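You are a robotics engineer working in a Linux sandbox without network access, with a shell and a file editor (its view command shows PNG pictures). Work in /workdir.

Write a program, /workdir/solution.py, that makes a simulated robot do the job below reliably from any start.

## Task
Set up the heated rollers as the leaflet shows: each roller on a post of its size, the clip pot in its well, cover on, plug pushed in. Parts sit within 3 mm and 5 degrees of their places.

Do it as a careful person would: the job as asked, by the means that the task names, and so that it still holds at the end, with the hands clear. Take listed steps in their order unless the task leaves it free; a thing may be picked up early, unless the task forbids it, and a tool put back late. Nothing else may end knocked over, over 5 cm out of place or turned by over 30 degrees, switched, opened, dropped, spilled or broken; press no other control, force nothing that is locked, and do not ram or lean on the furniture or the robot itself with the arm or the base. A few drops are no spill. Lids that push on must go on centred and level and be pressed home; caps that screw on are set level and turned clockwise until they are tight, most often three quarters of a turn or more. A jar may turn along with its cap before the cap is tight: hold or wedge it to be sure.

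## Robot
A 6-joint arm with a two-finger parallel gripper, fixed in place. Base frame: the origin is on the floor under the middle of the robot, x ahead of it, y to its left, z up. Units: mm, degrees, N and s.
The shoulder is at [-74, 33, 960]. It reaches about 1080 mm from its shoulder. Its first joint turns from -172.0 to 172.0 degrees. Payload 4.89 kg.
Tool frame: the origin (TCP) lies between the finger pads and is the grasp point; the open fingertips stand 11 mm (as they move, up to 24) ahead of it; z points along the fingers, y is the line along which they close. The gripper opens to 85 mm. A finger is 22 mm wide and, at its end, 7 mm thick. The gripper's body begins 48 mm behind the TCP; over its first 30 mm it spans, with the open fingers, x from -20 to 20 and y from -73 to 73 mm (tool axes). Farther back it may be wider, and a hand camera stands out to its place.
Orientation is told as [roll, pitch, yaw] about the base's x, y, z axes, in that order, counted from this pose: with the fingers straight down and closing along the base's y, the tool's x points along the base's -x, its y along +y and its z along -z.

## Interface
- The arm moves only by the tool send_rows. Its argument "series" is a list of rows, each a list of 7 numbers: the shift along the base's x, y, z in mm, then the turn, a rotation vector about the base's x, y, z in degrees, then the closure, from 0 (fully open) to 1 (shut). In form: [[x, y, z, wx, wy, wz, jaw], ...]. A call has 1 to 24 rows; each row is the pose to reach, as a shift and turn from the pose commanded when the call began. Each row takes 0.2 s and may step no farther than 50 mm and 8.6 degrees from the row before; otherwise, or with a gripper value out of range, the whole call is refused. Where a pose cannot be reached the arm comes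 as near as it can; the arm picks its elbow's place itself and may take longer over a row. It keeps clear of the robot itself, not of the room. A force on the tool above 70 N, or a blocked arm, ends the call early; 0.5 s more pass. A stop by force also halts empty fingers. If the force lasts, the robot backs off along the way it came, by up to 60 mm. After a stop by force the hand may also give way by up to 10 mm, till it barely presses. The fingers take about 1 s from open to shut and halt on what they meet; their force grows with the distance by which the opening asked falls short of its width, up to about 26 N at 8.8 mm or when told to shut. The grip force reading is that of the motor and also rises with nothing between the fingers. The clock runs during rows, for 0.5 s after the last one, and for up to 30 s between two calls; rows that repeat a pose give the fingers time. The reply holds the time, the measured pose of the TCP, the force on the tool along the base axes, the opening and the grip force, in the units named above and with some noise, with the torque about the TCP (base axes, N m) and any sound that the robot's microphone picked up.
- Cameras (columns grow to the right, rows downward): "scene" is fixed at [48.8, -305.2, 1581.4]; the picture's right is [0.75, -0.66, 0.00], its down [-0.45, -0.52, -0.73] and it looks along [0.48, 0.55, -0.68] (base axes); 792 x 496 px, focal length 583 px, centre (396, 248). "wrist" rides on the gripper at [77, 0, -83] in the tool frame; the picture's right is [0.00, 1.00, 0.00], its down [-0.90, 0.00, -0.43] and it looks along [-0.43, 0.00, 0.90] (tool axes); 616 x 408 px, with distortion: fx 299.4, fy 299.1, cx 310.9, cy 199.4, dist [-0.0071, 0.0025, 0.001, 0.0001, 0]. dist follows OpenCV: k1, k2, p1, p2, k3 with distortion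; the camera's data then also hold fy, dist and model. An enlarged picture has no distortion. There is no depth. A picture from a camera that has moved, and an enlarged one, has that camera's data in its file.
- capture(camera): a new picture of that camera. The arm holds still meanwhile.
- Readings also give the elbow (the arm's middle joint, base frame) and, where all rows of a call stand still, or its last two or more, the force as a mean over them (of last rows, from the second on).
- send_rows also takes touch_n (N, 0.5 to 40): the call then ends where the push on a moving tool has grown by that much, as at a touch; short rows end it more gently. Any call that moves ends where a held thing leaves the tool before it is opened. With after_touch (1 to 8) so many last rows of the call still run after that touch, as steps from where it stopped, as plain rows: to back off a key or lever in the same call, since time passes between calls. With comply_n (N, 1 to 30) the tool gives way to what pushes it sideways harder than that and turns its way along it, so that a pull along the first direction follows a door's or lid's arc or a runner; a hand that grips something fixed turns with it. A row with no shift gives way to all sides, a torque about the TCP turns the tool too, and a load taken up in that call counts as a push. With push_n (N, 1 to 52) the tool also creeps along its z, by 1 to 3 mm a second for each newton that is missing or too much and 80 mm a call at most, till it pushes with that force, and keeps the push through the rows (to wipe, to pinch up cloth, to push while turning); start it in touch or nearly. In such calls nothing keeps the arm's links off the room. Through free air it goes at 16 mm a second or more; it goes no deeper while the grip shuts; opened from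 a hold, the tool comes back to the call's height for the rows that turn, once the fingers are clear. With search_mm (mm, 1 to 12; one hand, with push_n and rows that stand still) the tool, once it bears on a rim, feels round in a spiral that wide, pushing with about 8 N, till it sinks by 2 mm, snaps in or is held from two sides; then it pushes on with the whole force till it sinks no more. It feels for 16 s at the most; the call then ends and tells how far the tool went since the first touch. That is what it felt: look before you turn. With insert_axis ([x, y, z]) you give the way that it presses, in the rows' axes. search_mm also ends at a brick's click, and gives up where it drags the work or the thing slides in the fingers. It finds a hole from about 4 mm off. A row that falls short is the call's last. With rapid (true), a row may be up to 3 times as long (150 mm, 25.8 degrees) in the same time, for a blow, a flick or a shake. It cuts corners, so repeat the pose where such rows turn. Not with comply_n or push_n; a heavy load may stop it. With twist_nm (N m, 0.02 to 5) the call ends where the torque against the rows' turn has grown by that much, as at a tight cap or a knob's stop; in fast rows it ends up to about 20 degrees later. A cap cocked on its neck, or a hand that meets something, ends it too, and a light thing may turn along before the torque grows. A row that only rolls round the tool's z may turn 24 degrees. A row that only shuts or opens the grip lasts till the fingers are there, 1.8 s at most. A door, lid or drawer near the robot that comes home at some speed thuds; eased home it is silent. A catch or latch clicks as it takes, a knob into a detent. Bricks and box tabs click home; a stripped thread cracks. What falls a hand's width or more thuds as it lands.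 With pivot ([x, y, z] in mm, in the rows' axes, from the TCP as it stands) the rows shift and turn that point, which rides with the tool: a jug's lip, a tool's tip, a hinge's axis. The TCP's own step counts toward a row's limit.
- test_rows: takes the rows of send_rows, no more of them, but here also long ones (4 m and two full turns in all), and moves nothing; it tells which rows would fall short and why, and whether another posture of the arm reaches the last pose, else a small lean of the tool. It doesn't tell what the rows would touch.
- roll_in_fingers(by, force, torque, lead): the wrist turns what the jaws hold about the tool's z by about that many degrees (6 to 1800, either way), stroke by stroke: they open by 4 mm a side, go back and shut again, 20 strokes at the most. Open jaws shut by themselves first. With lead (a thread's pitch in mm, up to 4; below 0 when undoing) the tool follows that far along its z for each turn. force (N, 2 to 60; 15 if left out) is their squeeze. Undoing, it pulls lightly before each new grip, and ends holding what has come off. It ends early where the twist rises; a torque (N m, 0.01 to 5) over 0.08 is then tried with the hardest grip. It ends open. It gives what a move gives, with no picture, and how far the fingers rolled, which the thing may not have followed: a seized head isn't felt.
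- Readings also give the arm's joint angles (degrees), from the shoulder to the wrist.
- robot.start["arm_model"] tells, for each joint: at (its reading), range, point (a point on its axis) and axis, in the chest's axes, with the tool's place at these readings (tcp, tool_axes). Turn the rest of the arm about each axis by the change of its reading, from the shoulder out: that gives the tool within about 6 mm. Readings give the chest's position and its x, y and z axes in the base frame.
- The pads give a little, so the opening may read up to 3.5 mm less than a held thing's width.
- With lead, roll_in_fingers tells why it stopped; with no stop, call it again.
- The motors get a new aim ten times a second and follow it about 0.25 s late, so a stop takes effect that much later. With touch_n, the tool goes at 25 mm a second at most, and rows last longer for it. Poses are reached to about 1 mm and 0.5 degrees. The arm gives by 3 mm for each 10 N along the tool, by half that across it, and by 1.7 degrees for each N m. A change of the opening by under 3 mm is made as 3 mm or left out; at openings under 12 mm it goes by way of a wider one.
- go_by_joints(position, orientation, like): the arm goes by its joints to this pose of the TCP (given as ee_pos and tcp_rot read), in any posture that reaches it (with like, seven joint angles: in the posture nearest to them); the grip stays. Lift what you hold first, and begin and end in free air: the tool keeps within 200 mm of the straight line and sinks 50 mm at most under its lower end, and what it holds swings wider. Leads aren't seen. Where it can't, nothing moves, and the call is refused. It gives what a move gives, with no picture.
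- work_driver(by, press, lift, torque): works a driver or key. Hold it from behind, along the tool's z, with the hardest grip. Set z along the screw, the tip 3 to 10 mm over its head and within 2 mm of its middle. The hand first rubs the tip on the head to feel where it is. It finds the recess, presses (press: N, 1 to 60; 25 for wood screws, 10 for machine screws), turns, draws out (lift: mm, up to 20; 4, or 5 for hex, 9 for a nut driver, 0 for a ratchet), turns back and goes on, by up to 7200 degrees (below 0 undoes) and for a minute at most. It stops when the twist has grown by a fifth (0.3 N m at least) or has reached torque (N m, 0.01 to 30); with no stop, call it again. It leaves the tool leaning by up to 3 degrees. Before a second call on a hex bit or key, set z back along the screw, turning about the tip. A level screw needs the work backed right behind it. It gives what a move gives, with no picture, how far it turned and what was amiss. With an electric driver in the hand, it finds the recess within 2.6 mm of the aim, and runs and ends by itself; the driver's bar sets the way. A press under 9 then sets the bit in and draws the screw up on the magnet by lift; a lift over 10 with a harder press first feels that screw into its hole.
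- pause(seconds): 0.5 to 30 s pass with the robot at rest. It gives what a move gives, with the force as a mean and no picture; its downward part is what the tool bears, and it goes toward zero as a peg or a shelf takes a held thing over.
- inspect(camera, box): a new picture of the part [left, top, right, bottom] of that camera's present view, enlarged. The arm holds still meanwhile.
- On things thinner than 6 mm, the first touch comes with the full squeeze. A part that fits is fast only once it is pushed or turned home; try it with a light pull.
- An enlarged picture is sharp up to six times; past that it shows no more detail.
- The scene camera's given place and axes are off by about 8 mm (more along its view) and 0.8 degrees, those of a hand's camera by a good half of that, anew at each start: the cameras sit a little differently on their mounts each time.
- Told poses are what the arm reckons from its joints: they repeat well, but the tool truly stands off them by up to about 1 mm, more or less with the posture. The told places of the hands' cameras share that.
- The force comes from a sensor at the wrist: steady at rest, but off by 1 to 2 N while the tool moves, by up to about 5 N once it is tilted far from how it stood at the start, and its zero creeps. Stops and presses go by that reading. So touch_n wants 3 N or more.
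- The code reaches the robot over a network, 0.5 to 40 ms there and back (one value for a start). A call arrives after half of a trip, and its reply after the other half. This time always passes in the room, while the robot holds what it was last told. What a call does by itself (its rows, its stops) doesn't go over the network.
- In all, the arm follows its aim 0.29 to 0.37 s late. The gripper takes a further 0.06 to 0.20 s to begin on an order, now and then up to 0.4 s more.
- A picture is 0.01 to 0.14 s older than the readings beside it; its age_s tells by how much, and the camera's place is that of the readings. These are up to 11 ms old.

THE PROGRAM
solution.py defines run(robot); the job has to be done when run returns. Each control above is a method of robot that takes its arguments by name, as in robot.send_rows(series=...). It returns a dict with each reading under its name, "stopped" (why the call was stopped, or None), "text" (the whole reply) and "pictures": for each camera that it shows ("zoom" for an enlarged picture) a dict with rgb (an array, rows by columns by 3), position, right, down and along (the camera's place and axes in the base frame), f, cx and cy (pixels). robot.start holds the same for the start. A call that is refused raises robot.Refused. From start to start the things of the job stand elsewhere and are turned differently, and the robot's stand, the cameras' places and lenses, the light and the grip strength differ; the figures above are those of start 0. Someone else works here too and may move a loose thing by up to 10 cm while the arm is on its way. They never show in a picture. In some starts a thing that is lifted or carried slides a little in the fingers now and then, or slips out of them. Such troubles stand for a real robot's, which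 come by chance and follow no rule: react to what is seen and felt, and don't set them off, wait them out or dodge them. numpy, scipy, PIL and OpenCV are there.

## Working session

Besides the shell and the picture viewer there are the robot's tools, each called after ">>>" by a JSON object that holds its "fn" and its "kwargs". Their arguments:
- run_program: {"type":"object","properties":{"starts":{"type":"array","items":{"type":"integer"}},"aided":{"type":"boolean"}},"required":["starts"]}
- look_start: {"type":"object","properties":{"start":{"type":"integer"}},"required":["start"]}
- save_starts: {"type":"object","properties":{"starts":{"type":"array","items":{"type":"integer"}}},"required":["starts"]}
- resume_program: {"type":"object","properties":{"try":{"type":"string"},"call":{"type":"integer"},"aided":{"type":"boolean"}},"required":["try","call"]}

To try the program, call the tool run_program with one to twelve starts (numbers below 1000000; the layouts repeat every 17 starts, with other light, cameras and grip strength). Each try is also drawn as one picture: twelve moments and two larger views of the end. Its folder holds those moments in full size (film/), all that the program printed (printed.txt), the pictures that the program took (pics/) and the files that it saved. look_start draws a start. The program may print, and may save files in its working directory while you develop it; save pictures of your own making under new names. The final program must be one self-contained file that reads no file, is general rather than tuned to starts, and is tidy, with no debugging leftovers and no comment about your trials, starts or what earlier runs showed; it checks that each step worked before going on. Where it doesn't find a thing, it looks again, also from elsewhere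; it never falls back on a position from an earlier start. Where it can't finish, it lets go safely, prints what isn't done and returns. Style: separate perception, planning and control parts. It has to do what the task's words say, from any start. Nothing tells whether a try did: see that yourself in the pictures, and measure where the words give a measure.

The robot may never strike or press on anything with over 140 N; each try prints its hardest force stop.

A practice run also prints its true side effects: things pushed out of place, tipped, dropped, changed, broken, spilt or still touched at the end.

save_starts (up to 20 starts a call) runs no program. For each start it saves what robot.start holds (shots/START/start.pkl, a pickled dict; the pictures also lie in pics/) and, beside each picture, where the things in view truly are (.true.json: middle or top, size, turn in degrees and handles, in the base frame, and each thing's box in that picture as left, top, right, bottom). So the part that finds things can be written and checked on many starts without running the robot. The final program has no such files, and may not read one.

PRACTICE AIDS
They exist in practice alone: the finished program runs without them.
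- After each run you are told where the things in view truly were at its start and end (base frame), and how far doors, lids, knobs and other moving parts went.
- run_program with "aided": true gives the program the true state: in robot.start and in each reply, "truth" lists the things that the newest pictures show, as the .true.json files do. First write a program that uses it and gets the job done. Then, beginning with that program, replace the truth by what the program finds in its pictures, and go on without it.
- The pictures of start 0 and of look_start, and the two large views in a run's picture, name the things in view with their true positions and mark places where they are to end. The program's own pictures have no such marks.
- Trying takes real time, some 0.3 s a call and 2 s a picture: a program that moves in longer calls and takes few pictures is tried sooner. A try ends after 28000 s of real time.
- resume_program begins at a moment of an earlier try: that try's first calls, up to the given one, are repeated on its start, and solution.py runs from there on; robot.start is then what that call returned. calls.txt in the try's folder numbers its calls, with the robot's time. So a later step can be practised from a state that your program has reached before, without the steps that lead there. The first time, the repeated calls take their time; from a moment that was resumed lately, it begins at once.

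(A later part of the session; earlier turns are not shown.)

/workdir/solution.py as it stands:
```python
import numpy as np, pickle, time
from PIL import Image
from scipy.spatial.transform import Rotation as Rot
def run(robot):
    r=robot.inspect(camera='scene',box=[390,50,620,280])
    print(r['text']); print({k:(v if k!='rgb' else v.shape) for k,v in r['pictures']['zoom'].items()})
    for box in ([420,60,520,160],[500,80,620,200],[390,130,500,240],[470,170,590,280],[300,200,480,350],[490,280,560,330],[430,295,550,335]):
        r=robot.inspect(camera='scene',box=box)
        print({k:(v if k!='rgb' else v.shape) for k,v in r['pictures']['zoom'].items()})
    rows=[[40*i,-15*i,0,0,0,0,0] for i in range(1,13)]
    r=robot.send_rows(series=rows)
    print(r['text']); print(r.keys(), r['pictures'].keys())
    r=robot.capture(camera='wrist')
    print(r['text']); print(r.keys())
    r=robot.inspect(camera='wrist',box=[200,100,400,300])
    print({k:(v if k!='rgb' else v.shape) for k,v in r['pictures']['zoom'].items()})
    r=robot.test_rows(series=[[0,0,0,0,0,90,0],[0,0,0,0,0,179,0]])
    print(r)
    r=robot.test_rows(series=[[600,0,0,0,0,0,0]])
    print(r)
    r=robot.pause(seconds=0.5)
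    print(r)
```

>>> {"fn": "run_program", "kwargs": {"starts": [0], "aided": true}}

```text
start 0: the program ran to its end; ended at 5 s after 14 calls; force stops 0; side effects: none; picture: runs/003_start0/film.png
truly, at the start (base frame, mm): large hair roller middle [594.0, 748.0, 779.0], turned 125.0 degrees; large hair roller middle [632.0, 658.0, 779.0], turned -90.0 degrees; large hair roller middle [500.0, 591.0, 779.0], turned -90.0 degrees; large hair roller middle [583.0, 577.0, 779.0], turned 86.0 degrees; medium hair roller middle [380.0, 695.0, 771.0], turned -53.0 degrees; medium hair roller middle [572.0, 509.0, 779.0], turned 31.0 degrees; medium hair roller middle [645.0, 512.0, 779.0], turned -155.0 degrees; medium hair roller middle [566.0, 658.0, 779.0], turned -90.0 degrees; small hair roller middle [500.0, 658.0, 779.0], turned -90.0 degrees; small hair roller middle [510.0, 497.0, 779.0], turned 36.0 degrees; small hair roller middle [769.0, 667.0, 752.0], turned 89.0 degrees; small hair roller middle [632.0, 591.0, 779.0], turned -90.0 degrees; clip pot middle [708.0, 521.0, 778.0], turned -90.0 degrees; roller cover middle [561.0, -45.0, 791.0], turned 2.0 degrees; heater plug middle [704.0, 90.0, 748.0], turned 90.0 degrees
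truly, at the end (base frame, mm): large hair roller middle [594.0, 748.0, 779.0], turned 125.0 degrees; large hair roller middle [632.0, 658.0, 779.0], turned -90.0 degrees; large hair roller middle [500.0, 591.0, 779.0], turned -90.0 degrees; large hair roller middle [583.0, 577.0, 779.0], turned 86.0 degrees; medium hair roller middle [380.0, 695.0, 771.0], turned -53.0 degrees; medium hair roller middle [572.0, 509.0, 779.0], turned 31.0 degrees; medium hair roller middle [645.0, 512.0, 779.0], turned -155.0 degrees; medium hair roller middle [566.0, 658.0, 779.0], turned -90.0 degrees; small hair roller middle [500.0, 658.0, 779.0], turned -90.0 degrees; small hair roller middle [510.0, 497.0, 779.0], turned 36.0 degrees; small hair roller middle [769.0, 667.0, 752.0], turned 89.0 degrees; small hair roller middle [632.0, 591.0, 779.0], turned -90.0 degrees; clip pot middle [708.0, 521.0, 778.0], turned -90.0 degrees; roller cover middle [561.0, -45.0, 791.0], turned 2.0 degrees; heater plug middle [704.0, 90.0, 748.0], turned 90.0 degrees; roller heater middle [555.0, 310.0, 793.0], turned -90.0 degrees
hest position': [-0.1, -0.3, 960.0], 'chest axes': [[1.0, 0.0, 0.0], [0.0, 1.0, 0.0], [0.0, 0.0, 1.0]], 'truth': [{'name': 'large hair roller', 'centre': [594.0, 748.0, 779.0], 'size': [38.0, 38.0, 62.0], 'yaw': 125.0, 'tilt': 0, 'foot_top_z': [748.0, 810.0]}, {'name': 'large hair roller', 'centre': [632.0, 658.0, 779.0], 'size': [38.0, 38.0, 62.0], 'yaw': -90.0, 'tilt': 0, 'foot_top_z': [748.0, 810.0]}, {'name': 'large hair roller', 'centre': [500.0, 591.0, 779.0], 'size': [38.0, 38.0, 62.0], 'yaw': -90.0, 'tilt': 0, 'foot_top_z': [748.0, 810.0]}, {'name': 'large hair roller', 'centre': [583.0, 577.0, 779.0], 'size': [38.0, 38.0, 62.0], 'yaw': 86.0, 'tilt': 0, 'foot_top_z':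 [748.0, 810.0]}, {'name': 'medium hair roller', 'centre': [380.0, 695.0, 771.0], 'size': [32.0, 32.0, 62.0], 'yaw': -53.0, 'tilt': 0, 'foot_top_z': [740.0, 802.0]}, {'name': 'medium hair roller', 'centre': [572.0, 509.0, 779.0], 'size': [32.0, 32.0, 62.0], 'yaw': 31.0, 'tilt': 0, 'foot_top_z': [748.0, 810.0]}, {'name': 'medium hair roller', 'centre': [645.0, 512.0, 779.0], 'size': [32.0, 32.0, 62.0], 'yaw': -155.0, 'tilt': 0, 'foot_top_z': [748.0, 810.0]}, {'name': 'medium hair roller', 'centre': [566.0, 658.0, 779.0], 'size': [32.0, 32.0, 62.0], 'yaw': -90.0, 'tilt': 0, 'foot_top_z': [748.0, 810.0]}, {'name': 'small hair roller', 'centre': [500.0, 658.0, 779.0], 'size': [25.0, 25.0, 62.0], 'yaw': -90.0, 'tilt': 0, 'foot_top_z': [748.0, 810.0]}, {'name': 'small hair roller', 'centre': [510.0, 497.0, 779.0], 'size': [25.0, 25.0, 62.0], 'yaw': 36.0, 'tilt': 0, 'foot_top_z': [748.0, 810.0]}, {'name': 'small hair roller', 'centre': [769.0, 667.0, 752.0], 'size': [25.0, 25.0, 62.0], 'yaw': 89.0, 'tilt': 90, 'foot_top_z': [737.0, 767.0]}, {'name': 'small hair roller', 'centre': [632.0, 591.0, 779.0], 'size': [25.0, 25.0, 62.0], 'yaw': -90.0, 'tilt': 0, 'foot_top_z': [748.0, 810.0]}, {'name': 'clip pot', 'centre': [708.0, 521.0, 778.0], 'size': [45.0, 45.0, 60.0], 'yaw': -90.0, 'tilt': 0, 'foot_top_z': [748.0, 808.0]}, {'name': 'roller cover', 'centre': [561.0, -45.0, 791.0], 'size': [290.0, 156.0, 103.0], 'yaw': 2.0, 'tilt': 0, 'foot_top_z': [740.0, 843.0], 'handles': [[561.0, -45.0, 832.0]]}, {'name': 'heater plug', 'centre': [704.0, 90.0, 748.0], 'size': [24.0, 17.0, 43.0], 'yaw': 90.0, 'tilt': 90, 'foot_top_z': [740.0, 757.0]}, {'name': 'roller heater', 'centre': [555.0, 310.0, 793.0], 'size': [290.0, 156.0, 106.0], 'yaw': -90.0, 'tilt': 0, 'foot_top_z': [740.0, 846.0]}],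 'pictures': {}}
```

```bash
cd /workdir/runs/003_start0; ls -R .; cut -c1-600 printed.txt; cat calls.txt | cut -c1-200
```

```text
.:
calls.txt
film
film.png
pics
printed.txt
solution.py

./film:
00_0s.png
01_0s.png
02_0s.png
03_0s.png
04_0s.png
05_0s.png
06_5s.png
07_5s.png
08_5s.png
09_5s.png
10_5s.png
11_5s.png

./pics:
000_scene.json
000_scene.png
000_wrist.json
000_wrist.png
001_zoom.json
001_zoom.png
002_zoom.json
002_zoom.png
003_zoom.json
003_zoom.png
004_zoom.json
004_zoom.png
005_zoom.json
005_zoom.png
006_zoom.json
006_zoom.png
007_zoom.json
007_zoom.png
008_zoom.json
008_zoom.png
010_wrist.json
010_wrist.png
011_zoom.json
011_zoom.png
2.16 times; it has an f, cx and cy of its own
{'position': array([  48.8, -305.2, 1581.4]), 'right': array([ 0.7532, -0.6578,  0.    ]), 'down': array([-0.4499, -0.5151, -0.7296]), 'along': array([ 0.4799,  0.5495, -0.6839]), 'f': 1257.8, 'cx': 160.9, 'cy': 427.0, 'age_s': 0.031, 'rgb': (496, 792, 3)}
{'position': array([  48.8, -305.2, 1581.4]), 'right': array([ 0.7532, -0.6578,  0.    ]), 'down': array([-0.4499, -0.5151, -0.7296]), 'along': array([ 0.4799,  0.5495, -0.6839]), 'f': 2892.9, 'cx': 29.0, 'cy': 932.5, 'age_s': 0.037, 'rgb': (496, 792, 3)}
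{'position': array([  48.8, -305.2, 1581.4]), 'right': array([ 0.7532, -0.6578,  0.    ]), 'down': array([-0.4499, -0.5151, -0.7296]), 'along': array([ 0.4799,  0.5495, -0.6839]), 'f': 2410.7, 'cx': -281.9, 'cy': 694.4, 'age_s': 0.024, 'rgb': (496, 792, 3)}
{'position': array([  48.8, -305.2, 1581.4]), 'right': array([ 0.7532, -0.6578,  0.    ]), 'down': array([-0.4499, -0.5151, -0.7296]), 'along': array([ 0.4799,  0.5495, -0.6839]), 'f': 2629.9, 'cx': 175.1, 'cy': 532.1, 'age_s': 0.054, 'rgb': (496, 792, 3)}
{'position': array([  48.8, -305.2, 1581.4]), 'right': array([ 0.7532, -0.6578,  0.    ]), 'down': array([-0.4499, -0.5151, -0.7296]), 'along': array([ 0.4799,  0.5495, -0.6839]), 'f': 2629.9, 'cx': -208.2, 'cy': 351.7, 'age_s': 0.04, 'rgb': (496, 792, 3)}
{'position': array([  48.8, -305.2, 1581.4]), 'right': array([ 0.7532, -0.6578,  0.    ]), 'down': array([-0.4499, -0.5151, -0.7296]), 'along': array([ 0.4799,  0.5495, -0.6839]), 'f': 1928.6, 'cx': 415.8, 'cy': 158.7, 'age_s': 0.037, 'rgb': (496, 792, 3)}
{'position': array([  48.8, -305.2, 1581.4]), 'right': array([ 0.7532, -0.6578,  0.    ]), 'down': array([-0.4499, -0.5151, -0.7296]), 'along': array([ 0.4799,  0.5495, -0.6839]), 'f': 5785.8, 'cx': -883.7, 'cy': -317.4, 'age_s': 0.023, 'rgb': (496, 792, 3)}
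{'position': array([  48.8, -305.2, 1581.4]), 'right': array([ 0.7532, -0.6578,  0.    ]), 'down': array([-0.4499, -0.5151, -0.7296]), 'along': array([ 0.4799,  0.5495, -0.6839]), 'f': 3849.4, 'cx': -224.4, 'cy': -194.2, 'age_s': 0.053, 'rgb': (496, 792, 3)}
time: 3.4
ee_pos: [537.6, 369.2, 1032.0]
tcp_rot: [0.0, 0.1, 0.0]
force: [-0.4, 0.0, -0.2]
ft_torque: [-0.01, -0.05, 0.0]
gripper_width: 85.2
grip_force: 0.0
joint angles: [24.9, 14.8, 0.0, 89.4, 104.2, 89.9, 24.9]
elbow: [156.1, 52.1, 1370.9]
joints allow a turn about the tool's z of: [150.0, -200.0]
chest position: [-0.1, -0.3, 960.0]
chest axes: [[1.0, -0.0001, 0.0], [0.0001, 1.0, 0.0], [0.0, 0.0, 1.0]]
dict_keys(['stopped', 'text', 'time', 'ee_pos', 'tcp_rot', 'force', 'ft_torque', 'gripper_width', 'grip_force', 'joint angles', 'elbow', "joints allow a turn about the tool's z of", 'chest position', 'chest axes', 'truth', 'pictures']) dict_keys([])
taken
dict_keys(['stopped', 'text', 'taken', 'truth', 'pictures'])
{'position': array([ 461. ,  369.7, 1115.3]), 'right': array([1.6e-03, 1.0e+00, 7.0e-04]), 'down': array([ 0.9034, -0.0017,  0.429 ]), 'along': array([ 0.429 , -0.    , -0.9034]), 'f': 613.2, 'cx': 330.4, 'cy': 204.3, 'age_s': 0.051, 'rgb': (411, 616, 3)}
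{'stopped': None, 'text': 'every row is in reach', 'every row is in reach': '', 'truth': [{'name': 'large hair roller', 'centre': [594.0, 748.0, 779.0], 'size': [38.0, 38.0, 62.0], 'yaw': 125.0, 'tilt': 0, 'foot_top_z': [748.0, 810.0]}, {'name': 'large hair roller', 'centre': [632.0, 658.0, 779.0], 'size': [38.0, 38.0, 62.0], 'yaw': -90.0, 'tilt': 0, 'foot_top_z': [748.0, 810.0]}, {'name': 'large hair roller', 'centre': [500.0, 591.0, 779.0], 'size': [38.0, 38.0, 62.0], 'yaw': -90.0, 'tilt': 0, 'foot_top_z': [748.0, 810.0]}, {'name': 'large hair roller', 'centre': [583.0, 577.0, 779.0], 'size'
{'stopped': None, 'text': 'would fall short: row 1 (row 1: joint 3 at its end (1 is at the shoulder); short by 295.0 mm and 0.0 degrees; no clear posture reaches the last pose from here)', 'would fall short': 'row 1 (row 1: joint 3 at its end (1 is at the shoulder); short by 295.0 mm and 0.0 degrees; no clear posture reaches the last pose from here)', 'truth': [{'name': 'large hair roller', 'centre': [594.0, 748.0, 779.0], 'size': [38.0, 38.0, 62.0], 'yaw': 125.0, 'tilt': 0, 'foot_top_z': [748.0, 810.0]}, {'name': 'large hair roller', 'centre': [632.0, 658.0, 779.0], 'size': [38.0, 38.0, 62.0]
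{'stopped': None, 'text': 'time: 4.5\nee_pos: [537.2, 369.5, 1032.2]\ntcp_rot: [0.0, 0.0, 0.0]\nforce: [-0.4, 0.0, -0.3]\nmean force: [-0.36, 0.0, -0.2]\nft_torque: [-0.02, -0.04, -0.01]\ngripper_width: 85.2\ngrip_force: 0.0\njoint angles: [24.9, 14.8, 0.0, 89.5, 104.3, 90.0, 24.9]\nelbow: [155.0, 52.0, 1371.0]\nchest position: [-0.1, -0.3, 960.0]\nchest axes: [[1.0, 0.0, 0.0], [0.0, 1.0, 0.0], [0.0, 0.0, 1.0]]', 'time': 4.5, 'ee_pos': [537.2, 369.5, 1032.2], 'tcp_rot': [0.0, 0.0, 0.0], 'force': [-0.4, 0.0, -0.3], 'mean force': [-0.36, 0.0, -0.2], 'ft_torque': [-0.02, -0.04, -0.01], 'gripper_w
1 0.0 s inspect
2 0.1 s inspect
3 0.1 s inspect
4 0.1 s inspect
5 0.1 s inspect
6 0.2 s inspect
7 0.2 s inspect
8 0.2 s inspect
9 3.4 s send_rows
10 3.4 s capture
11 3.4 s inspect
12 3.5 s test_rows
13 3.5 s test_rows
14 4.5 s pause
```

```bash
cd /workdir; cat > sheet.py <<'EOF'
import sys
from PIL import Image, ImageDraw
out=sys.argv[1]; cols=int(sys.argv[2]); fs=sys.argv[3:]
import os
sc=float(os.environ.get('SC',1))
ims=[Image.open(f).convert('RGB') for f in fs]
ims=[i.resize((int(i.width*sc),int(i.height*sc)),Image.LANCZOS) for i in ims]
w=max(i.width for i in ims);h=max(i.height for i in ims)
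W=Image.new('RGB',(w*cols,h*((len(ims)+cols-1)//cols)))
d=ImageDraw.Draw(W)
for k,i in enumerate(ims):
    W.paste(i,((k%cols)*w,(k//cols)*h)); d.text(((k%cols)*w+3,(k//cols)*h+3),'/'.join(fs[k].split('/')[-3:]),fill=(255,255,0))
W.save(out)
EOF
P=runs/003_start0/pics; python3 sheet.py pics/a.png 2 $P/00[2-5]_zoom.png;  python3 sheet.py pics/b.png 2 $P/00[6-8]_zoom.png $P/010_wrist.png
```

```text
(no output)
```

View /workdir/pics/a.png

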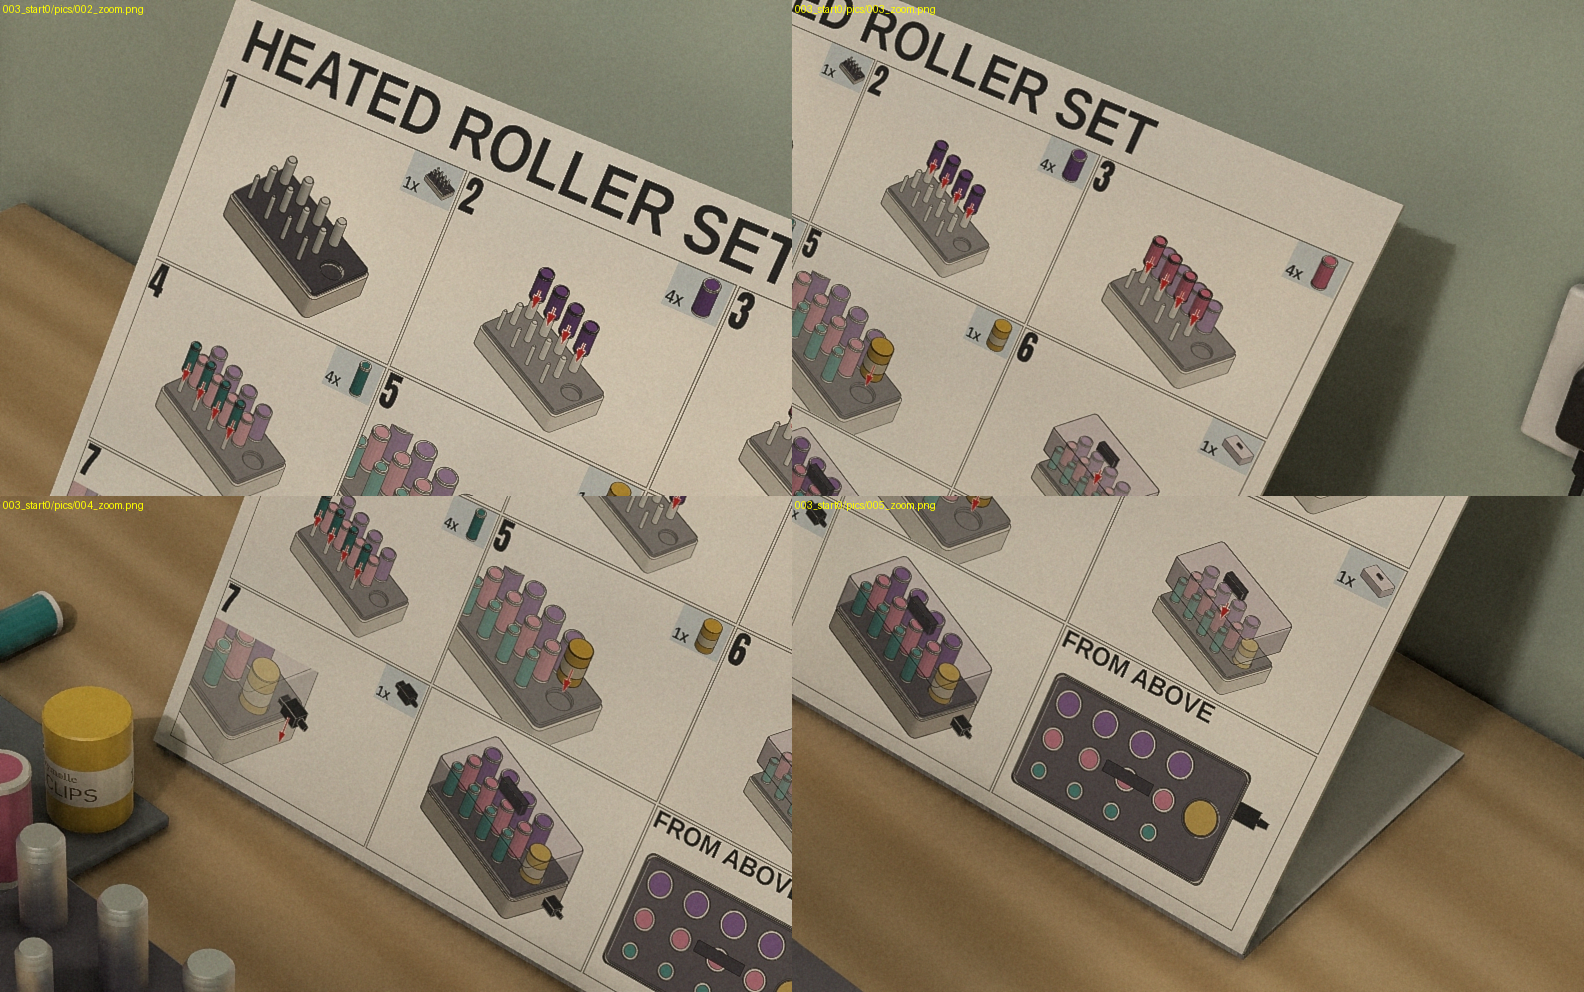

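View /workdir/pics/b.png

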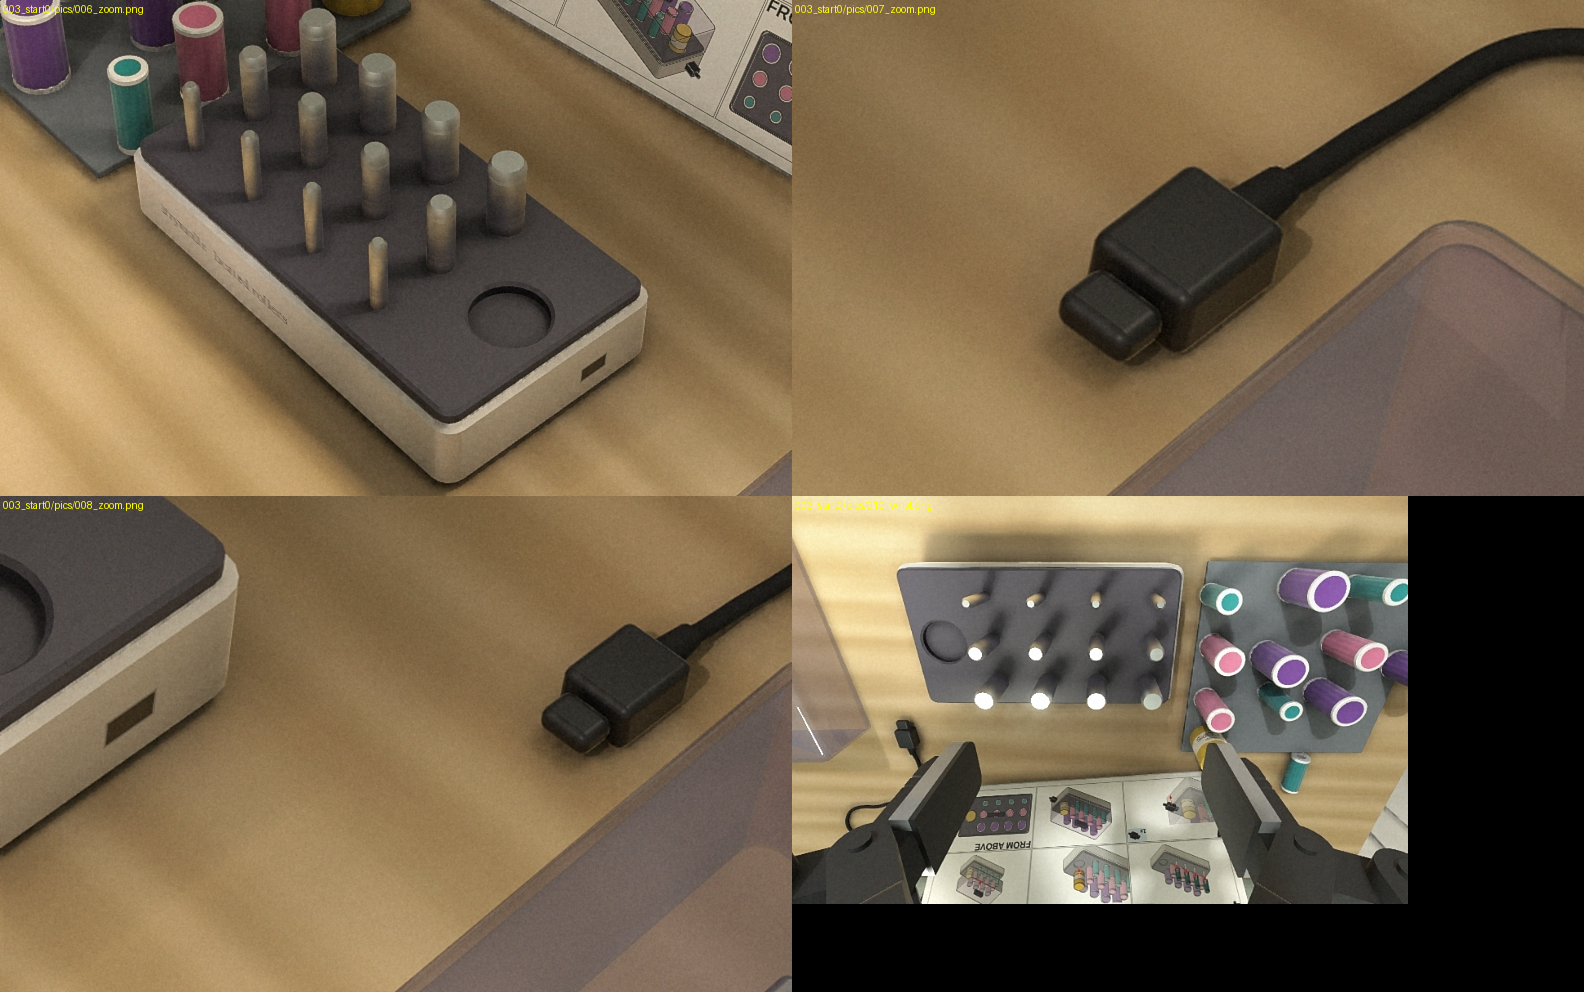

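View /workdir/runs/003_start0/film.png

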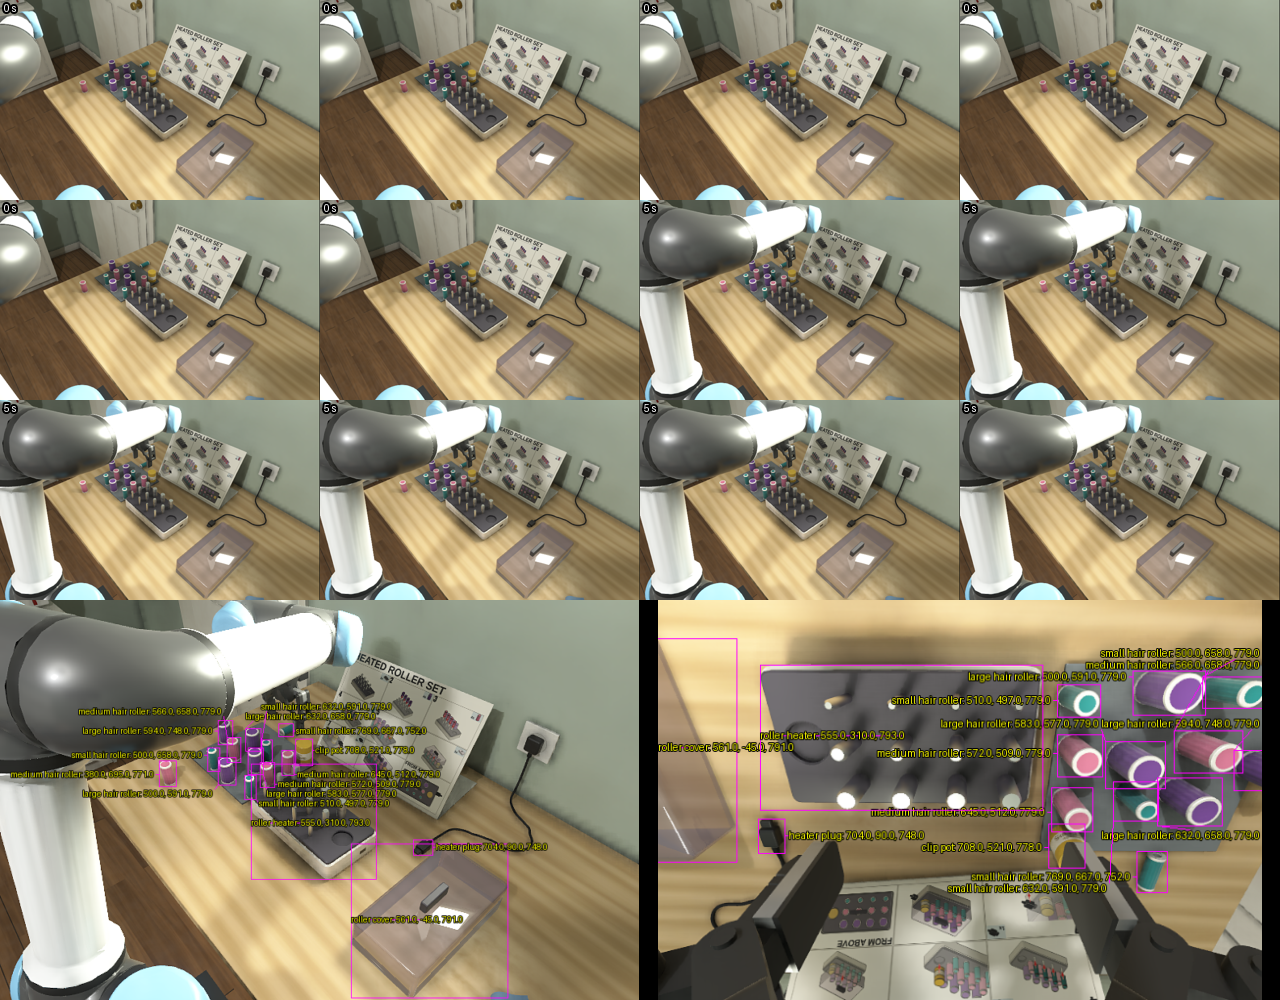

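```bash
cd /workdir; awk '/^--- (4|8|12|14|16) /{p=1;print;next} /^---/{p=0} p' truth_all.txt | cut -c1-90; grep -h -A0 '"tilt": 180' -r shots | wc -l; awk '{print $NF}' truth_all.txt | sort | uniq -c | sort -rn | head -5
```

```text
--- 4 15 [283.9, 520.2, 1071.8] [0.0, -0.1, 0.1] [-0.1, -0.2, 960.0] [ 140.  -356.  1452.8
    large  [653.0, 736.0, 779.0] -26.0 0 
    large  [632.0, 659.0, 779.0] -90.0 0 
    large  [502.0, 611.0, 779.0] 167.0 0 
    large  [566.0, 592.0, 779.0] -90.0 0 
    medium [402.0, 707.0, 771.0] -69.0 0 
    medium [566.0, 525.0, 779.0] -90.0 0 
    medium [632.0, 525.0, 779.0] -90.0 0 
    medium [566.0, 659.0, 779.0] -90.0 0 
    small  [500.0, 659.0, 779.0] -90.0 0 
    small  [504.0, 498.0, 779.0] 56.0 0 
    small  [707.0, 728.0, 779.0] -5.0 0 
    small  [635.0, 609.0, 779.0] 77.0 0 
    clip p [770.0, 501.0, 775.0] 76.0 49 [45.0, 45.0, 60.0]
    roller [512.0, -70.0, 791.0] 177.0 0 [290.0, 156.0, 103.0]
    heater [703.0, 90.0, 748.0] 90.0 90 [24.0, 17.0, 43.0]
--- 8 15 [202.8, 481.5, 1009.7] [0.0, 0.0, 0.0] [0.1, -0.1, 960.1] [ 390.6 -638.  1408.3] 
    large  [731.0, 533.0, 779.0] -30.0 0 
    large  [632.0, 558.0, 779.0] -90.0 0 
    large  [500.0, 491.0, 779.0] -90.0 0 
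    large  [566.0, 491.0, 779.0] -90.0 0 
    medium [436.0, 639.0, 771.0] 40.0 0 
    medium [549.0, 400.0, 779.0] -22.0 0 
    medium [632.0, 392.0, 779.0] -33.0 0 
    medium [566.0, 558.0, 779.0] -90.0 0 
    small  [499.0, 540.0, 779.0] -116.0 0 
    small  [490.0, 412.0, 779.0] 118.0 0 
    small  [709.0, 434.0, 779.0] 12.0 0 
    small  [632.0, 491.0, 779.0] -90.0 0 
    clip p [704.0, 713.0, 762.0] 171.0 89 [45.0, 45.0, 60.0]
    roller [533.0, -127.0, 791.0] -97.0 0 [290.0, 156.0, 103.0]
    heater [704.0, -10.0, 748.0] 90.0 90 [24.0, 17.0, 43.0]
--- 12 16 [401.4, 206.9, 1020.6] [0.0, 0.0, 0.0] [-0.2, -0.1, 960.0] [ 691.2 -479.7 1387.3
    large  [283.0, 692.0, 779.0] 12.0 0 
    large  [370.0, 665.0, 779.0] -45.0 0 
    large  [304.0, 559.0, 779.0] 23.0 0 
    large  [383.0, 566.0, 779.0] 39.0 0 
    medium [221.0, 630.0, 779.0] 27.0 0 
    medium [454.0, 581.0, 779.0] -143.0 0 
    medium [499.0, 537.0, 776.0] -151.0 21 
    medium [324.0, 618.0, 779.0] -45.0 0 
    small  [409.0, 495.0, 779.0] 116.0 0 
    small  [341.0, 427.0, 752.0] -41.0 90 
    small  [409.0, 697.0, 779.0] -94.0 0 
    small  [419.0, 640.0, 779.0] 63.0 0 
    clip p [371.0, 782.0, 778.0] -54.0 0 [45.0, 45.0, 60.0]
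    roller [780.0, 90.0, 791.0] -141.0 0 [290.0, 156.0, 103.0]
    heater [823.0, 314.0, 748.0] 135.0 90 [24.0, 17.0, 43.0]
    roller [562.0, 364.0, 793.0] -45.0 0 [290.0, 156.0, 106.0]
--- 14 15 [178.3, 430.3, 1021.3] [-0.1, 0.0, 0.0] [-0.0, 0.0, 960.0] [  53.3 -443.2 1457.3
    large  [784.0, 750.0, 758.0] -3.0 90 
    large  [726.0, 592.0, 779.0] -2.0 0 
    large  [600.0, 541.0, 779.0] -90.0 0 
    large  [666.0, 541.0, 779.0] -90.0 0 
    medium [534.0, 680.0, 756.0] 88.0 90 
    medium [662.0, 428.0, 777.0] -6.0 23 
    medium [747.0, 447.0, 779.0] -133.0 0 
    medium [666.0, 608.0, 779.0] -90.0 0 
    small  [606.0, 599.0, 779.0] 44.0 0 
    small  [600.0, 474.0, 779.0] -90.0 0 
    small  [717.0, 747.0, 752.0] 3.0 90 
    small  [732.0, 541.0, 779.0] -90.0 0 
    clip p [807.0, 569.0, 778.0] -95.0 0 [45.0, 45.0, 60.0]
    roller [612.0, -79.0, 791.0] -71.0 0 [290.0, 156.0, 103.0]
    heater [804.0, 40.0, 748.0] 90.0 90 [24.0, 17.0, 43.0]
--- 16 15 [110.1, 490.5, 1032.3] [0.0, 0.0, 0.0] [0.0, 0.2, 960.1] [ 150.8 -320.5 1622.1] 
    large  [528.0, 847.0, 758.0] 5.0 90 
    large  [616.0, 704.0, 779.0] 176.0 0 
    large  [440.0, 620.0, 758.0] -98.0 90 
    large  [566.0, 641.0, 779.0] -90.0 0 
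    medium [418.0, 775.0, 771.0] 70.0 0 
    medium [566.0, 574.0, 779.0] -90.0 0 
    medium [632.0, 574.0, 779.0] -90.0 0 
    medium [551.0, 707.0, 779.0] 163.0 0 
    small  [500.0, 708.0, 779.0] -90.0 0 
    small  [503.0, 546.0, 779.0] -62.0 0 
    small  [694.0, 500.0, 752.0] 178.0 90 
    small  [650.0, 642.0, 779.0] 93.0 0 
    clip p [720.0, 729.0, 778.0] -70.0 0 [45.0, 45.0, 60.0]
    roller [571.0, -38.0, 791.0] -5.0 0 [290.0, 156.0, 103.0]
    heater [704.0, 140.0, 748.0] 90.0 90 [24.0, 17.0, 43.0]
0
    187 0
     17 60.0]
     17 43.0]
     17 103.0]
     17 0.0]
```

```bash
cd /workdir; python3 -c "
import json,numpy as np
for s in range(17):
    d=json.load(open(f'shots/{s}/pics/000_scene.true.json'))['things']
    ro=[t for t in d if 'hair' in t['name'] or 'pot' in t['name']]
    odd=[(t['name'][:6],t['centre'],t['yaw'],t['tilt']) for t in ro if t['tilt']]
    g=[]
    for i,a in enumerate(ro):
        for b in ro[:i]:
            g.append(round(np.hypot(a['centre'][0]-b['centre'][0],a['centre'][1]-b['centre'][1])-a['size'][0]/2-b['size'][0]/2))
    print(s,sorted(g)[:5],odd)
"
```

```text
0 [19, 25, 31, 34, 35] [('small ', [769.0, 667.0, 752.0], 89.0, 90)]
1 [24, 26, 28, 29, 31] []
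2 [27, 28, 29, 31, 32] [('medium', [678.0, 228.0, 776.0], -163.0, 23)]
3 [24, 27, 28, 28, 29] [('small ', [554.0, 473.0, 775.0], -89.0, 18)]
4 [17, 19, 23, 29, 31] [('clip p', [770.0, 501.0, 775.0], 76.0, 49)]
5 [21, 28, 29, 31, 32] []
6 [22, 25, 27, 28, 30] [('clip p', [751.0, 340.0, 774.0], -94.0, 15)]
7 [16, 21, 24, 28, 32] [('medium', [603.0, -322.0, 776.0], -85.0, 22), ('small ', [559.0, -326.0, 775.0], -103.0, 20)]
8 [18, 28, 31, 32, 32] [('clip p', [704.0, 713.0, 762.0], 171.0, 89)]
9 [22, 32, 32, 34, 38] [('small ', [681.0, 497.0, 752.0], 1.0, 90)]
10 [13, 27, 31, 31, 32] [('clip p', [746.0, 474.0, 774.0], 180.0, 14)]
11 [18, 28, 28, 31, 32] [('small ', [660.0, 698.0, 752.0], -177.0, 90)]
12 [19, 24, 27, 31, 31] [('medium', [499.0, 537.0, 776.0], -151.0, 21), ('small ', [341.0, 427.0, 752.0], -41.0, 90)]
13 [20, 25, 28, 30, 32] [('small ', [557.0, 423.0, 775.0], 96.0, 18)]
14 [20, 27, 27, 28, 32] [('large ', [784.0, 750.0, 758.0], -3.0, 90), ('medium', [534.0, 680.0, 756.0], 88.0, 90), ('medium', [662.0, 428.0, 777.0], -6.0, 23), ('small ', [717.0, 747.0, 752.0], 3.0, 90)]
15 [23, 24, 27, 29, 31] []
16 [23, 30, 32, 33, 34] [('large ', [528.0, 847.0, 758.0], 5.0, 90), ('large ', [440.0, 620.0, 758.0], -98.0, 90), ('small ', [694.0, 500.0, 752.0], 178.0, 90)]
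```

```bash
mkdir -p /workdir/dev && cd /workdir/dev && cat > xlib.py <<'EOF'
import numpy as np, pickle, time, math, json
import cv2
from scipy.spatial.transform import Rotation as Rot
R0=np.diag([-1.,1,-1])
def rz(d): return Rot.from_euler('z',d,degrees=True).as_matrix()
def ry(d): return Rot.from_euler('y',d,degrees=True).as_matrix()
def rx(d): return Rot.from_euler('x',d,degrees=True).as_matrix()
def down(yaw,pitch=0,roll=0): return rz(yaw)@ry(pitch)@rx(roll)@R0
CAM=np.array([77.,0,-83]); ALONG=np.array([-0.43,0,0.903])
class X:
    def __init__(s,robot):
        s.r=robot; s.jaw=0; s.upd(robot.start); s.cp=s.p.copy(); s.cR=s.R.copy(); s.shots=[]; s.truth=robot.start.get('truth')
    def upd(s,r):
        s.last=r
        s.p=np.array(r['ee_pos'],float); s.R=Rot.from_euler('xyz',r['tcp_rot'],degrees=True).as_matrix()@R0
        if 'truth' in r: s.truth=r['truth']
    def go(s,p,R=None,jaw=None,step=45,hold=1,**kw):
        R=s.cR if R is None else R; p=np.array(p,float)
        if jaw is not None: s.jaw=jaw
        d=p-s.cp; w=np.degrees(Rot.from_matrix(R@s.cR.T).as_rotvec())
        n=max(1,math.ceil(np.linalg.norm(d)/step),math.ceil(np.linalg.norm(w)/8))
        left=n
        while left>0:
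            k=min(left,24-hold)
            rows=[[*(d*i/n),*(w*i/n),s.jaw] for i in range(1,k+1)]
            left-=k
            if left==0: rows+=[rows[-1]]*hold
            r=s.r.send_rows(series=[[float(v) for v in x] for x in rows],**kw); s.upd(r)
            s.cp=s.cp+d*k/n; s.cR=Rot.from_rotvec(np.radians(w*k/n)).as_matrix()@s.cR
            if r['stopped']:
                print('STOP',r['stopped']); s.cp=s.p.copy(); s.cR=s.R.copy(); break
        return r
    def grip(s,jaw):
        s.jaw=jaw; r=s.r.send_rows(series=[[0,0,0,0,0,0,jaw]]); s.upd(r); return r
    def view(s,target,dist,R):
        p=np.array(target,float)-R@(CAM+ALONG*dist); return s.go(p,R,hold=2)
    def snap(s,tag,box=None,cam='wrist'):
        r=s.r.capture(camera=cam) if box is None else s.r.inspect(camera=cam,box=box)
        pic=dict(list(r['pictures'].values())[0]); pic.update(tag=tag,cam=cam,box=box,p=s.p,R=s.R,width=s.last['gripper_width'],truth=r.get('truth'),joints=s.last['joint angles'])
        s.shots.append(pic); return pic
    def zoom(s,tag,z,c=(308,204)):
        w,h=308/z,204/z
        return s.snap(tag,[int(c[0]-w),int(c[1]-h),int(c[0]+w),int(c[1]+h)])
    def save(s): pickle.dump(s.shots,open('shots.pkl','wb'))
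    def show(s,tag=''):
        r=s.last; print(tag,r['time'],r['ee_pos'],r['tcp_rot'],'F',r['force'],r.get('mean force',''),'T',r['ft_torque'],'w',r['gripper_width'],r['grip_force'],r['stopped'],{k:v for k,v in r.items() if k not in ('stopped','text','time','ee_pos','tcp_rot','force','mean force','ft_torque','gripper_width','grip_force','joint angles','elbow','chest position','chest axes','truth','pictures',"joints allow a turn about the tool's z of")})
EOF
cat > e1.py <<'EOF'
def run(robot):
    x=X(robot)
    H=np.array([555,310,790.])
    x.go([450,400,1050])
    for yaw,pitch,dist in ((0,0,300),(0,25,300),(90,0,300),(90,25,300),(-90,0,300),(-90,25,300),(45,10,260),(-45,-10,300),(140,20,300)):
        x.go([x.cp[0],x.cp[1],1020])
        x.view(H,dist,down(yaw,pitch)); x.show('h')
        x.snap('heater'); x.zoom('heaterz',1.6)
    x.go([500,200,1020],down(90))
    x.view([580,165,765],170,down(90,-20)); x.snap('inlet'); x.zoom('inletz',4)
    x.view([580,165,765],170,down(70,-20)); x.zoom('inletz',4)
    x.go([x.cp[0],x.cp[1],980])
    for yaw,pitch in ((0,0),(0,25),(90,25),(60,-10),(-60,10)):
        x.view([704,90,750],230,down(yaw,pitch)); x.zoom('plug',4)
    x.go([x.cp[0],x.cp[1],1000])
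    for yaw,pitch in ((0,0),(0,25),(90,25),(60,-10),(-60,10)):
        x.view([561,-45,820],300,down(yaw,pitch)); x.snap('cover');x.zoom('coverz',3)
    x.go([550,400,1050],down(0))
    for yaw,pitch in ((0,0),(0,25),(60,-10),(-80,0)):
        x.view([600,600,790],330,down(yaw,pitch)); x.snap('rollers');x.zoom('rollersz',2)
    x.view([769,667,752],260,down(-10,-10));x.zoom('lying',4)
    x.view([708,521,790],240,down(-10,0));x.zoom('pot',3)
    x.view([380,695,790],200,down(0,0));x.zoom('medium',3)
    x.save()
EOF
cat xlib.py e1.py > ../solution.py
```

```text
(no output)
```

>>> {"fn": "run_program", "kwargs": {"starts": [0], "aided": true}}

```text
start 0: the program ran to its end; ended at 93 s after 90 calls; force stops 1, the hardest at 93 N; side effects: none; picture: runs/004_start0/film.png
truly, at the start (base frame, mm): large hair roller middle [594.0, 748.0, 779.0], turned 125.0 degrees; large hair roller middle [632.0, 658.0, 779.0], turned -90.0 degrees; large hair roller middle [500.0, 591.0, 779.0], turned -90.0 degrees; large hair roller middle [583.0, 577.0, 779.0], turned 86.0 degrees; medium hair roller middle [380.0, 695.0, 771.0], turned -53.0 degrees; medium hair roller middle [572.0, 509.0, 779.0], turned 31.0 degrees; medium hair roller middle [645.0, 512.0, 779.0], turned -155.0 degrees; medium hair roller middle [566.0, 658.0, 779.0], turned -90.0 degrees; small hair roller middle [500.0, 658.0, 779.0], turned -90.0 degrees; small hair roller middle [510.0, 497.0, 779.0], turned 36.0 degrees; small hair roller middle [769.0, 667.0, 752.0], turned 89.0 degrees; small hair roller middle [632.0, 591.0, 779.0], turned -90.0 degrees; clip pot middle [708.0, 521.0, 778.0], turned -90.0 degrees; roller cover middle [561.0, -45.0, 791.0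], turned 2.0 degrees; heater plug middle [704.0, 90.0, 748.0], turned 90.0 degrees
truly, at the end (base frame, mm): large hair roller middle [594.0, 748.0, 779.0], turned 125.0 degrees; large hair roller middle [632.0, 658.0, 779.0], turned -90.0 degrees; large hair roller middle [500.0, 591.0, 779.0], turned -90.0 degrees; large hair roller middle [583.0, 577.0, 779.0], turned 86.0 degrees; medium hair roller middle [380.0, 695.0, 771.0], turned -53.0 degrees; medium hair roller middle [572.0, 509.0, 779.0], turned 31.0 degrees; medium hair roller middle [645.0, 512.0, 779.0], turned -155.0 degrees; medium hair roller middle [566.0, 658.0, 779.0], turned -90.0 degrees; small hair roller middle [500.0, 658.0, 779.0], turned -90.0 degrees; small hair roller middle [510.0, 497.0, 779.0], turned 36.0 degrees; small hair roller middle [769.0, 667.0, 752.0], turned 89.0 degrees; small hair roller middle [632.0, 591.0, 779.0], turned -90.0 degrees; clip pot middle [708.0, 521.0, 778.0], turned -90.0 degrees; roller cover middle [561.0, -45.0, 791.0], turned 2.0 degrees; heater plug middle [704.0, 90.0, 748.0], turned 90.0 degrees
h 5.5 [503.7, 310.0, 977.9] [0.0, 0.0, 0.0] F [-0.5, 0.2, 0.2] [0.25, -0.27, 0.03] T [-0.04, -0.07, 0.0] w 85.2 0.0 None {}
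h 8.4 [587.4, 309.5, 981.9] [-0.1, 25.2, 0.0] F [0.2, -1.2, 0.6] [-0.08, -1.18, 1.17] T [0.1, -0.02, -0.09] w 85.2 0.1 None {}
h 12.9 [555.3, 258.0, 977.6] [0.0, 0.4, 90.1] F [-0.3, 0.1, 0.0] [-0.13, 0.3, -0.05] T [-0.01, -0.04, 0.01] w 85.2 0.1 None {}
h 15.8 [554.7, 342.3, 982.0] [-0.2, 25.0, 89.8] F [-0.2, 0.6, 0.3] [0.14, 0.53, 0.4] T [-0.03, -0.05, 0.0] w 85.2 0.1 None {}
h 23.1 [554.9, 362.4, 978.3] [-0.1, 0.1, -90.0] F [-0.1, -0.4, -0.1] [-0.02, -0.27, -0.01] T [0.06, -0.01, 0.0] w 85.2 0.1 None {}
h 26.0 [555.3, 278.0, 982.8] [0.1, 24.8, -89.9] F [-0.4, -1.5, -1.6] [-0.23, -1.71, -1.59] T [0.22, -0.04, -0.01] w 85.2 0.2 None {}
h 31.5 [549.6, 304.8, 945.1] [-0.1, 10.1, 45.0] F [-0.1, 0.2, 0.5] [0.08, 0.02, 0.56] T [-0.02, -0.02, 0.0] w 85.2 0.0 None {}
h 36.1 [495.3, 369.6, 965.6] [0.0, -10.0, -45.0] F [-0.3, 0.4, -0.4] [-0.23, 0.59, -0.33] T [-0.04, -0.06, 0.0] w 85.2 0.1 None {}
h 40.9 [524.7, 339.4, 998.9] [13.6, 9.3, -147.4] F [-0.7, 1.3, -0.9]  T [-0.17, -0.13, -0.03] w 85.2 0.0 None {'out of reach, approached as far as the arm can': 'row 14 (row 14: joint 6 at its end (1 is at the shoulder); short by 2.0 mm and 7.0 degrees)'}
STOP stopped in row 7: the force on the tool passed its limit at 93 N (the readings are from after the stop); the commanded pose is now the measured one
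```

```bash
cd /workdir; ls runs/*_start0 runs/004*/pics | tr '\n' ' '
```

```text
runs/003_start0: calls.txt film film.png pics printed.txt solution.py  runs/004_start0: calls.txt film film.png pics printed.txt shots.pkl solution.py  runs/004_start0/pics: 000_scene.json 000_scene.png 000_wrist.json 000_wrist.png 005_wrist.json 005_wrist.png 006_zoom.json 006_zoom.png 009_wrist.json 009_wrist.png 010_zoom.json 010_zoom.png 014_wrist.json 014_wrist.png 015_zoom.json 015_zoom.png 018_wrist.json 018_wrist.png 019_zoom.json 019_zoom.png 024_wrist.json 024_wrist.png 025_zoom.json 025_zoom.png 028_wrist.json 028_wrist.png 029_zoom.json 029_zoom.png 033_wrist.json 033_wrist.png 034_zoom.json 034_zoom.png 038_wrist.json 038_wrist.png 039_zoom.json 039_zoom.png 043_wrist.json 043_wrist.png 044_zoom.json 044_zoom.png 047_wrist.json 047_wrist.png 048_zoom.json 048_zoom.png 050_zoom.json 050_zoom.png 054_zoom.json 054_zoom.png 056_zoom.json 056_zoom.png 059_zoom.json 059_zoom.png 061_zoom.json 061_zoom.png 063_zoom.json 063_zoom.png 067_wrist.json 067_wrist.png 068_zoom.json 068_zoom.png 070_wrist.json 070_wrist.png 071_zoom.json 071_zoom.png 074_wrist.json 074_wrist.png 075_zoom.json 075_zoom.png 077_wrist.json 077_wrist.png 078_zoom.json 078_zoom.png 081_wrist.json 081_wrist.png 082_zoom.json 082_zoom.png 085_wrist.json 085_wrist.png 086_zoom.json 086_zoom.png 089_wrist.json 089_wrist.png 090_zoom.json 090_zoom.png 092_wrist.json 092_wrist.png 093_zoom.json 093_zoom.png 096_wrist.json 096_wrist.png 097_zoom.json 097_zoom.png 099_zoom.json 099_zoom.png 101_zoom.json 101_zoom.png 104_zoom.json 104_zoom.png 
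```

```bash
cd /workdir; P=runs/004_start0/pics; python3 sheet.py pics/a.png 3 $P/006_zoom.png $P/010_zoom.png $P/015_zoom.png $P/019_zoom.png $P/025_zoom.png $P/034_zoom.png  $P/047_wrist.png $P/048_zoom.png $P/050_zoom.png; python3 sheet.py pics/b.png 3 $P/05[469]_zoom.png $P/06[13]_zoom.png $P/067_wrist.png $P/068_zoom.png $P/074_wrist.png $P/075_zoom.png; grep -n -i -B2 -A2 stop runs/004_start0/calls.txt; python3 -c "
import pickle
for s in pickle.load(open('runs/004_start0/shots.pkl','rb'))[16:]: print(s['tag'],s['p'],s['joints'])" | uniq -f1
```

```text
heater [524.7 339.4 998.9] [28.1, 10.0, 0.0, 105.0, 125.3, 102.9, 175.5]
inlet [602.7 278.1 852.8] [12.0, 23.1, 0.0, 117.4, 159.4, 84.0, 164.0]
inletz [598.4 268.5 847.5] [10.4, 22.8, 0.0, 118.2, 158.3, 82.2, 175.4]
plug [600.9 263.7 994.3] [10.1, 9.1, 0.0, 109.2, 135.5, 82.7, 175.3]
plug [655.6 263.3 991.8] [7.7, 25.3, 0.0, 79.9, 97.1, 78.7, 173.2]
plug [623.3 296.1 991.8] [17.8, 27.9, 0.0, 75.0, 90.5, 95.8, 94.7]
plug [600.9 226.1 988.9] [-1.9, 10.0, 0.0, 107.3, 120.2, 63.0, 101.8]
plug [613.3 243.5 992.8] [5.5, 9.0, 0.0, 110.2, 136.5, 76.7, 175.5]
cover [ 418.2  109.1 1123.7] [-19.4, -24.7, 0.0, 113.5, 85.6, 68.8, 86.2]
cover [ 502.7  108.7 1127.6] [-12.4, 3.2, 0.0, 87.4, 65.8, 74.0, 94.7]
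cover [ 470.5  141.  1128. ] [9.7, 6.0, 0.0, 84.1, 65.2, 105.3, 33.8]
cover [ 429.1   36.4 1112. ] [-26.2, -12.1, 0.0, 103.4, 70.9, 75.2, 15.1]
cover [ 461.   125.1 1129.7] [-12.3, -24.1, 0.0, 116.3, 104.6, 72.3, 157.5]
rollers [ 444.   753.3 1120.6] [51.1, 38.2, 0.0, 49.0, 106.4, 80.4, 158.7]
rollers [ 513.7  752.8 1125.3] [43.5, 61.1, 0.0, 3.3, 70.2, 65.7, 154.2]
rollers [ 430.5  664.9 1103.3] [42.3, 25.6, 0.0, 72.4, 112.3, 63.4, 88.6]
rollers [ 453.4  749.  1111.9] [55.2, 35.5, 0.0, 58.8, 122.5, 96.9, 175.1]
lying [ 573.2  761.9 1002.3] [42.6, 53.0, 0.0, 40.6, 110.7, 70.7, 95.3]
pot [ 546.6  610.6 1030.9] [32.9, 33.3, 0.0, 69.1, 109.0, 61.8, 86.4]
medium [234.8 779.7 994.4] [60.0, 34.4, 0.0, 75.2, 124.6, 64.6, 105.2]
```

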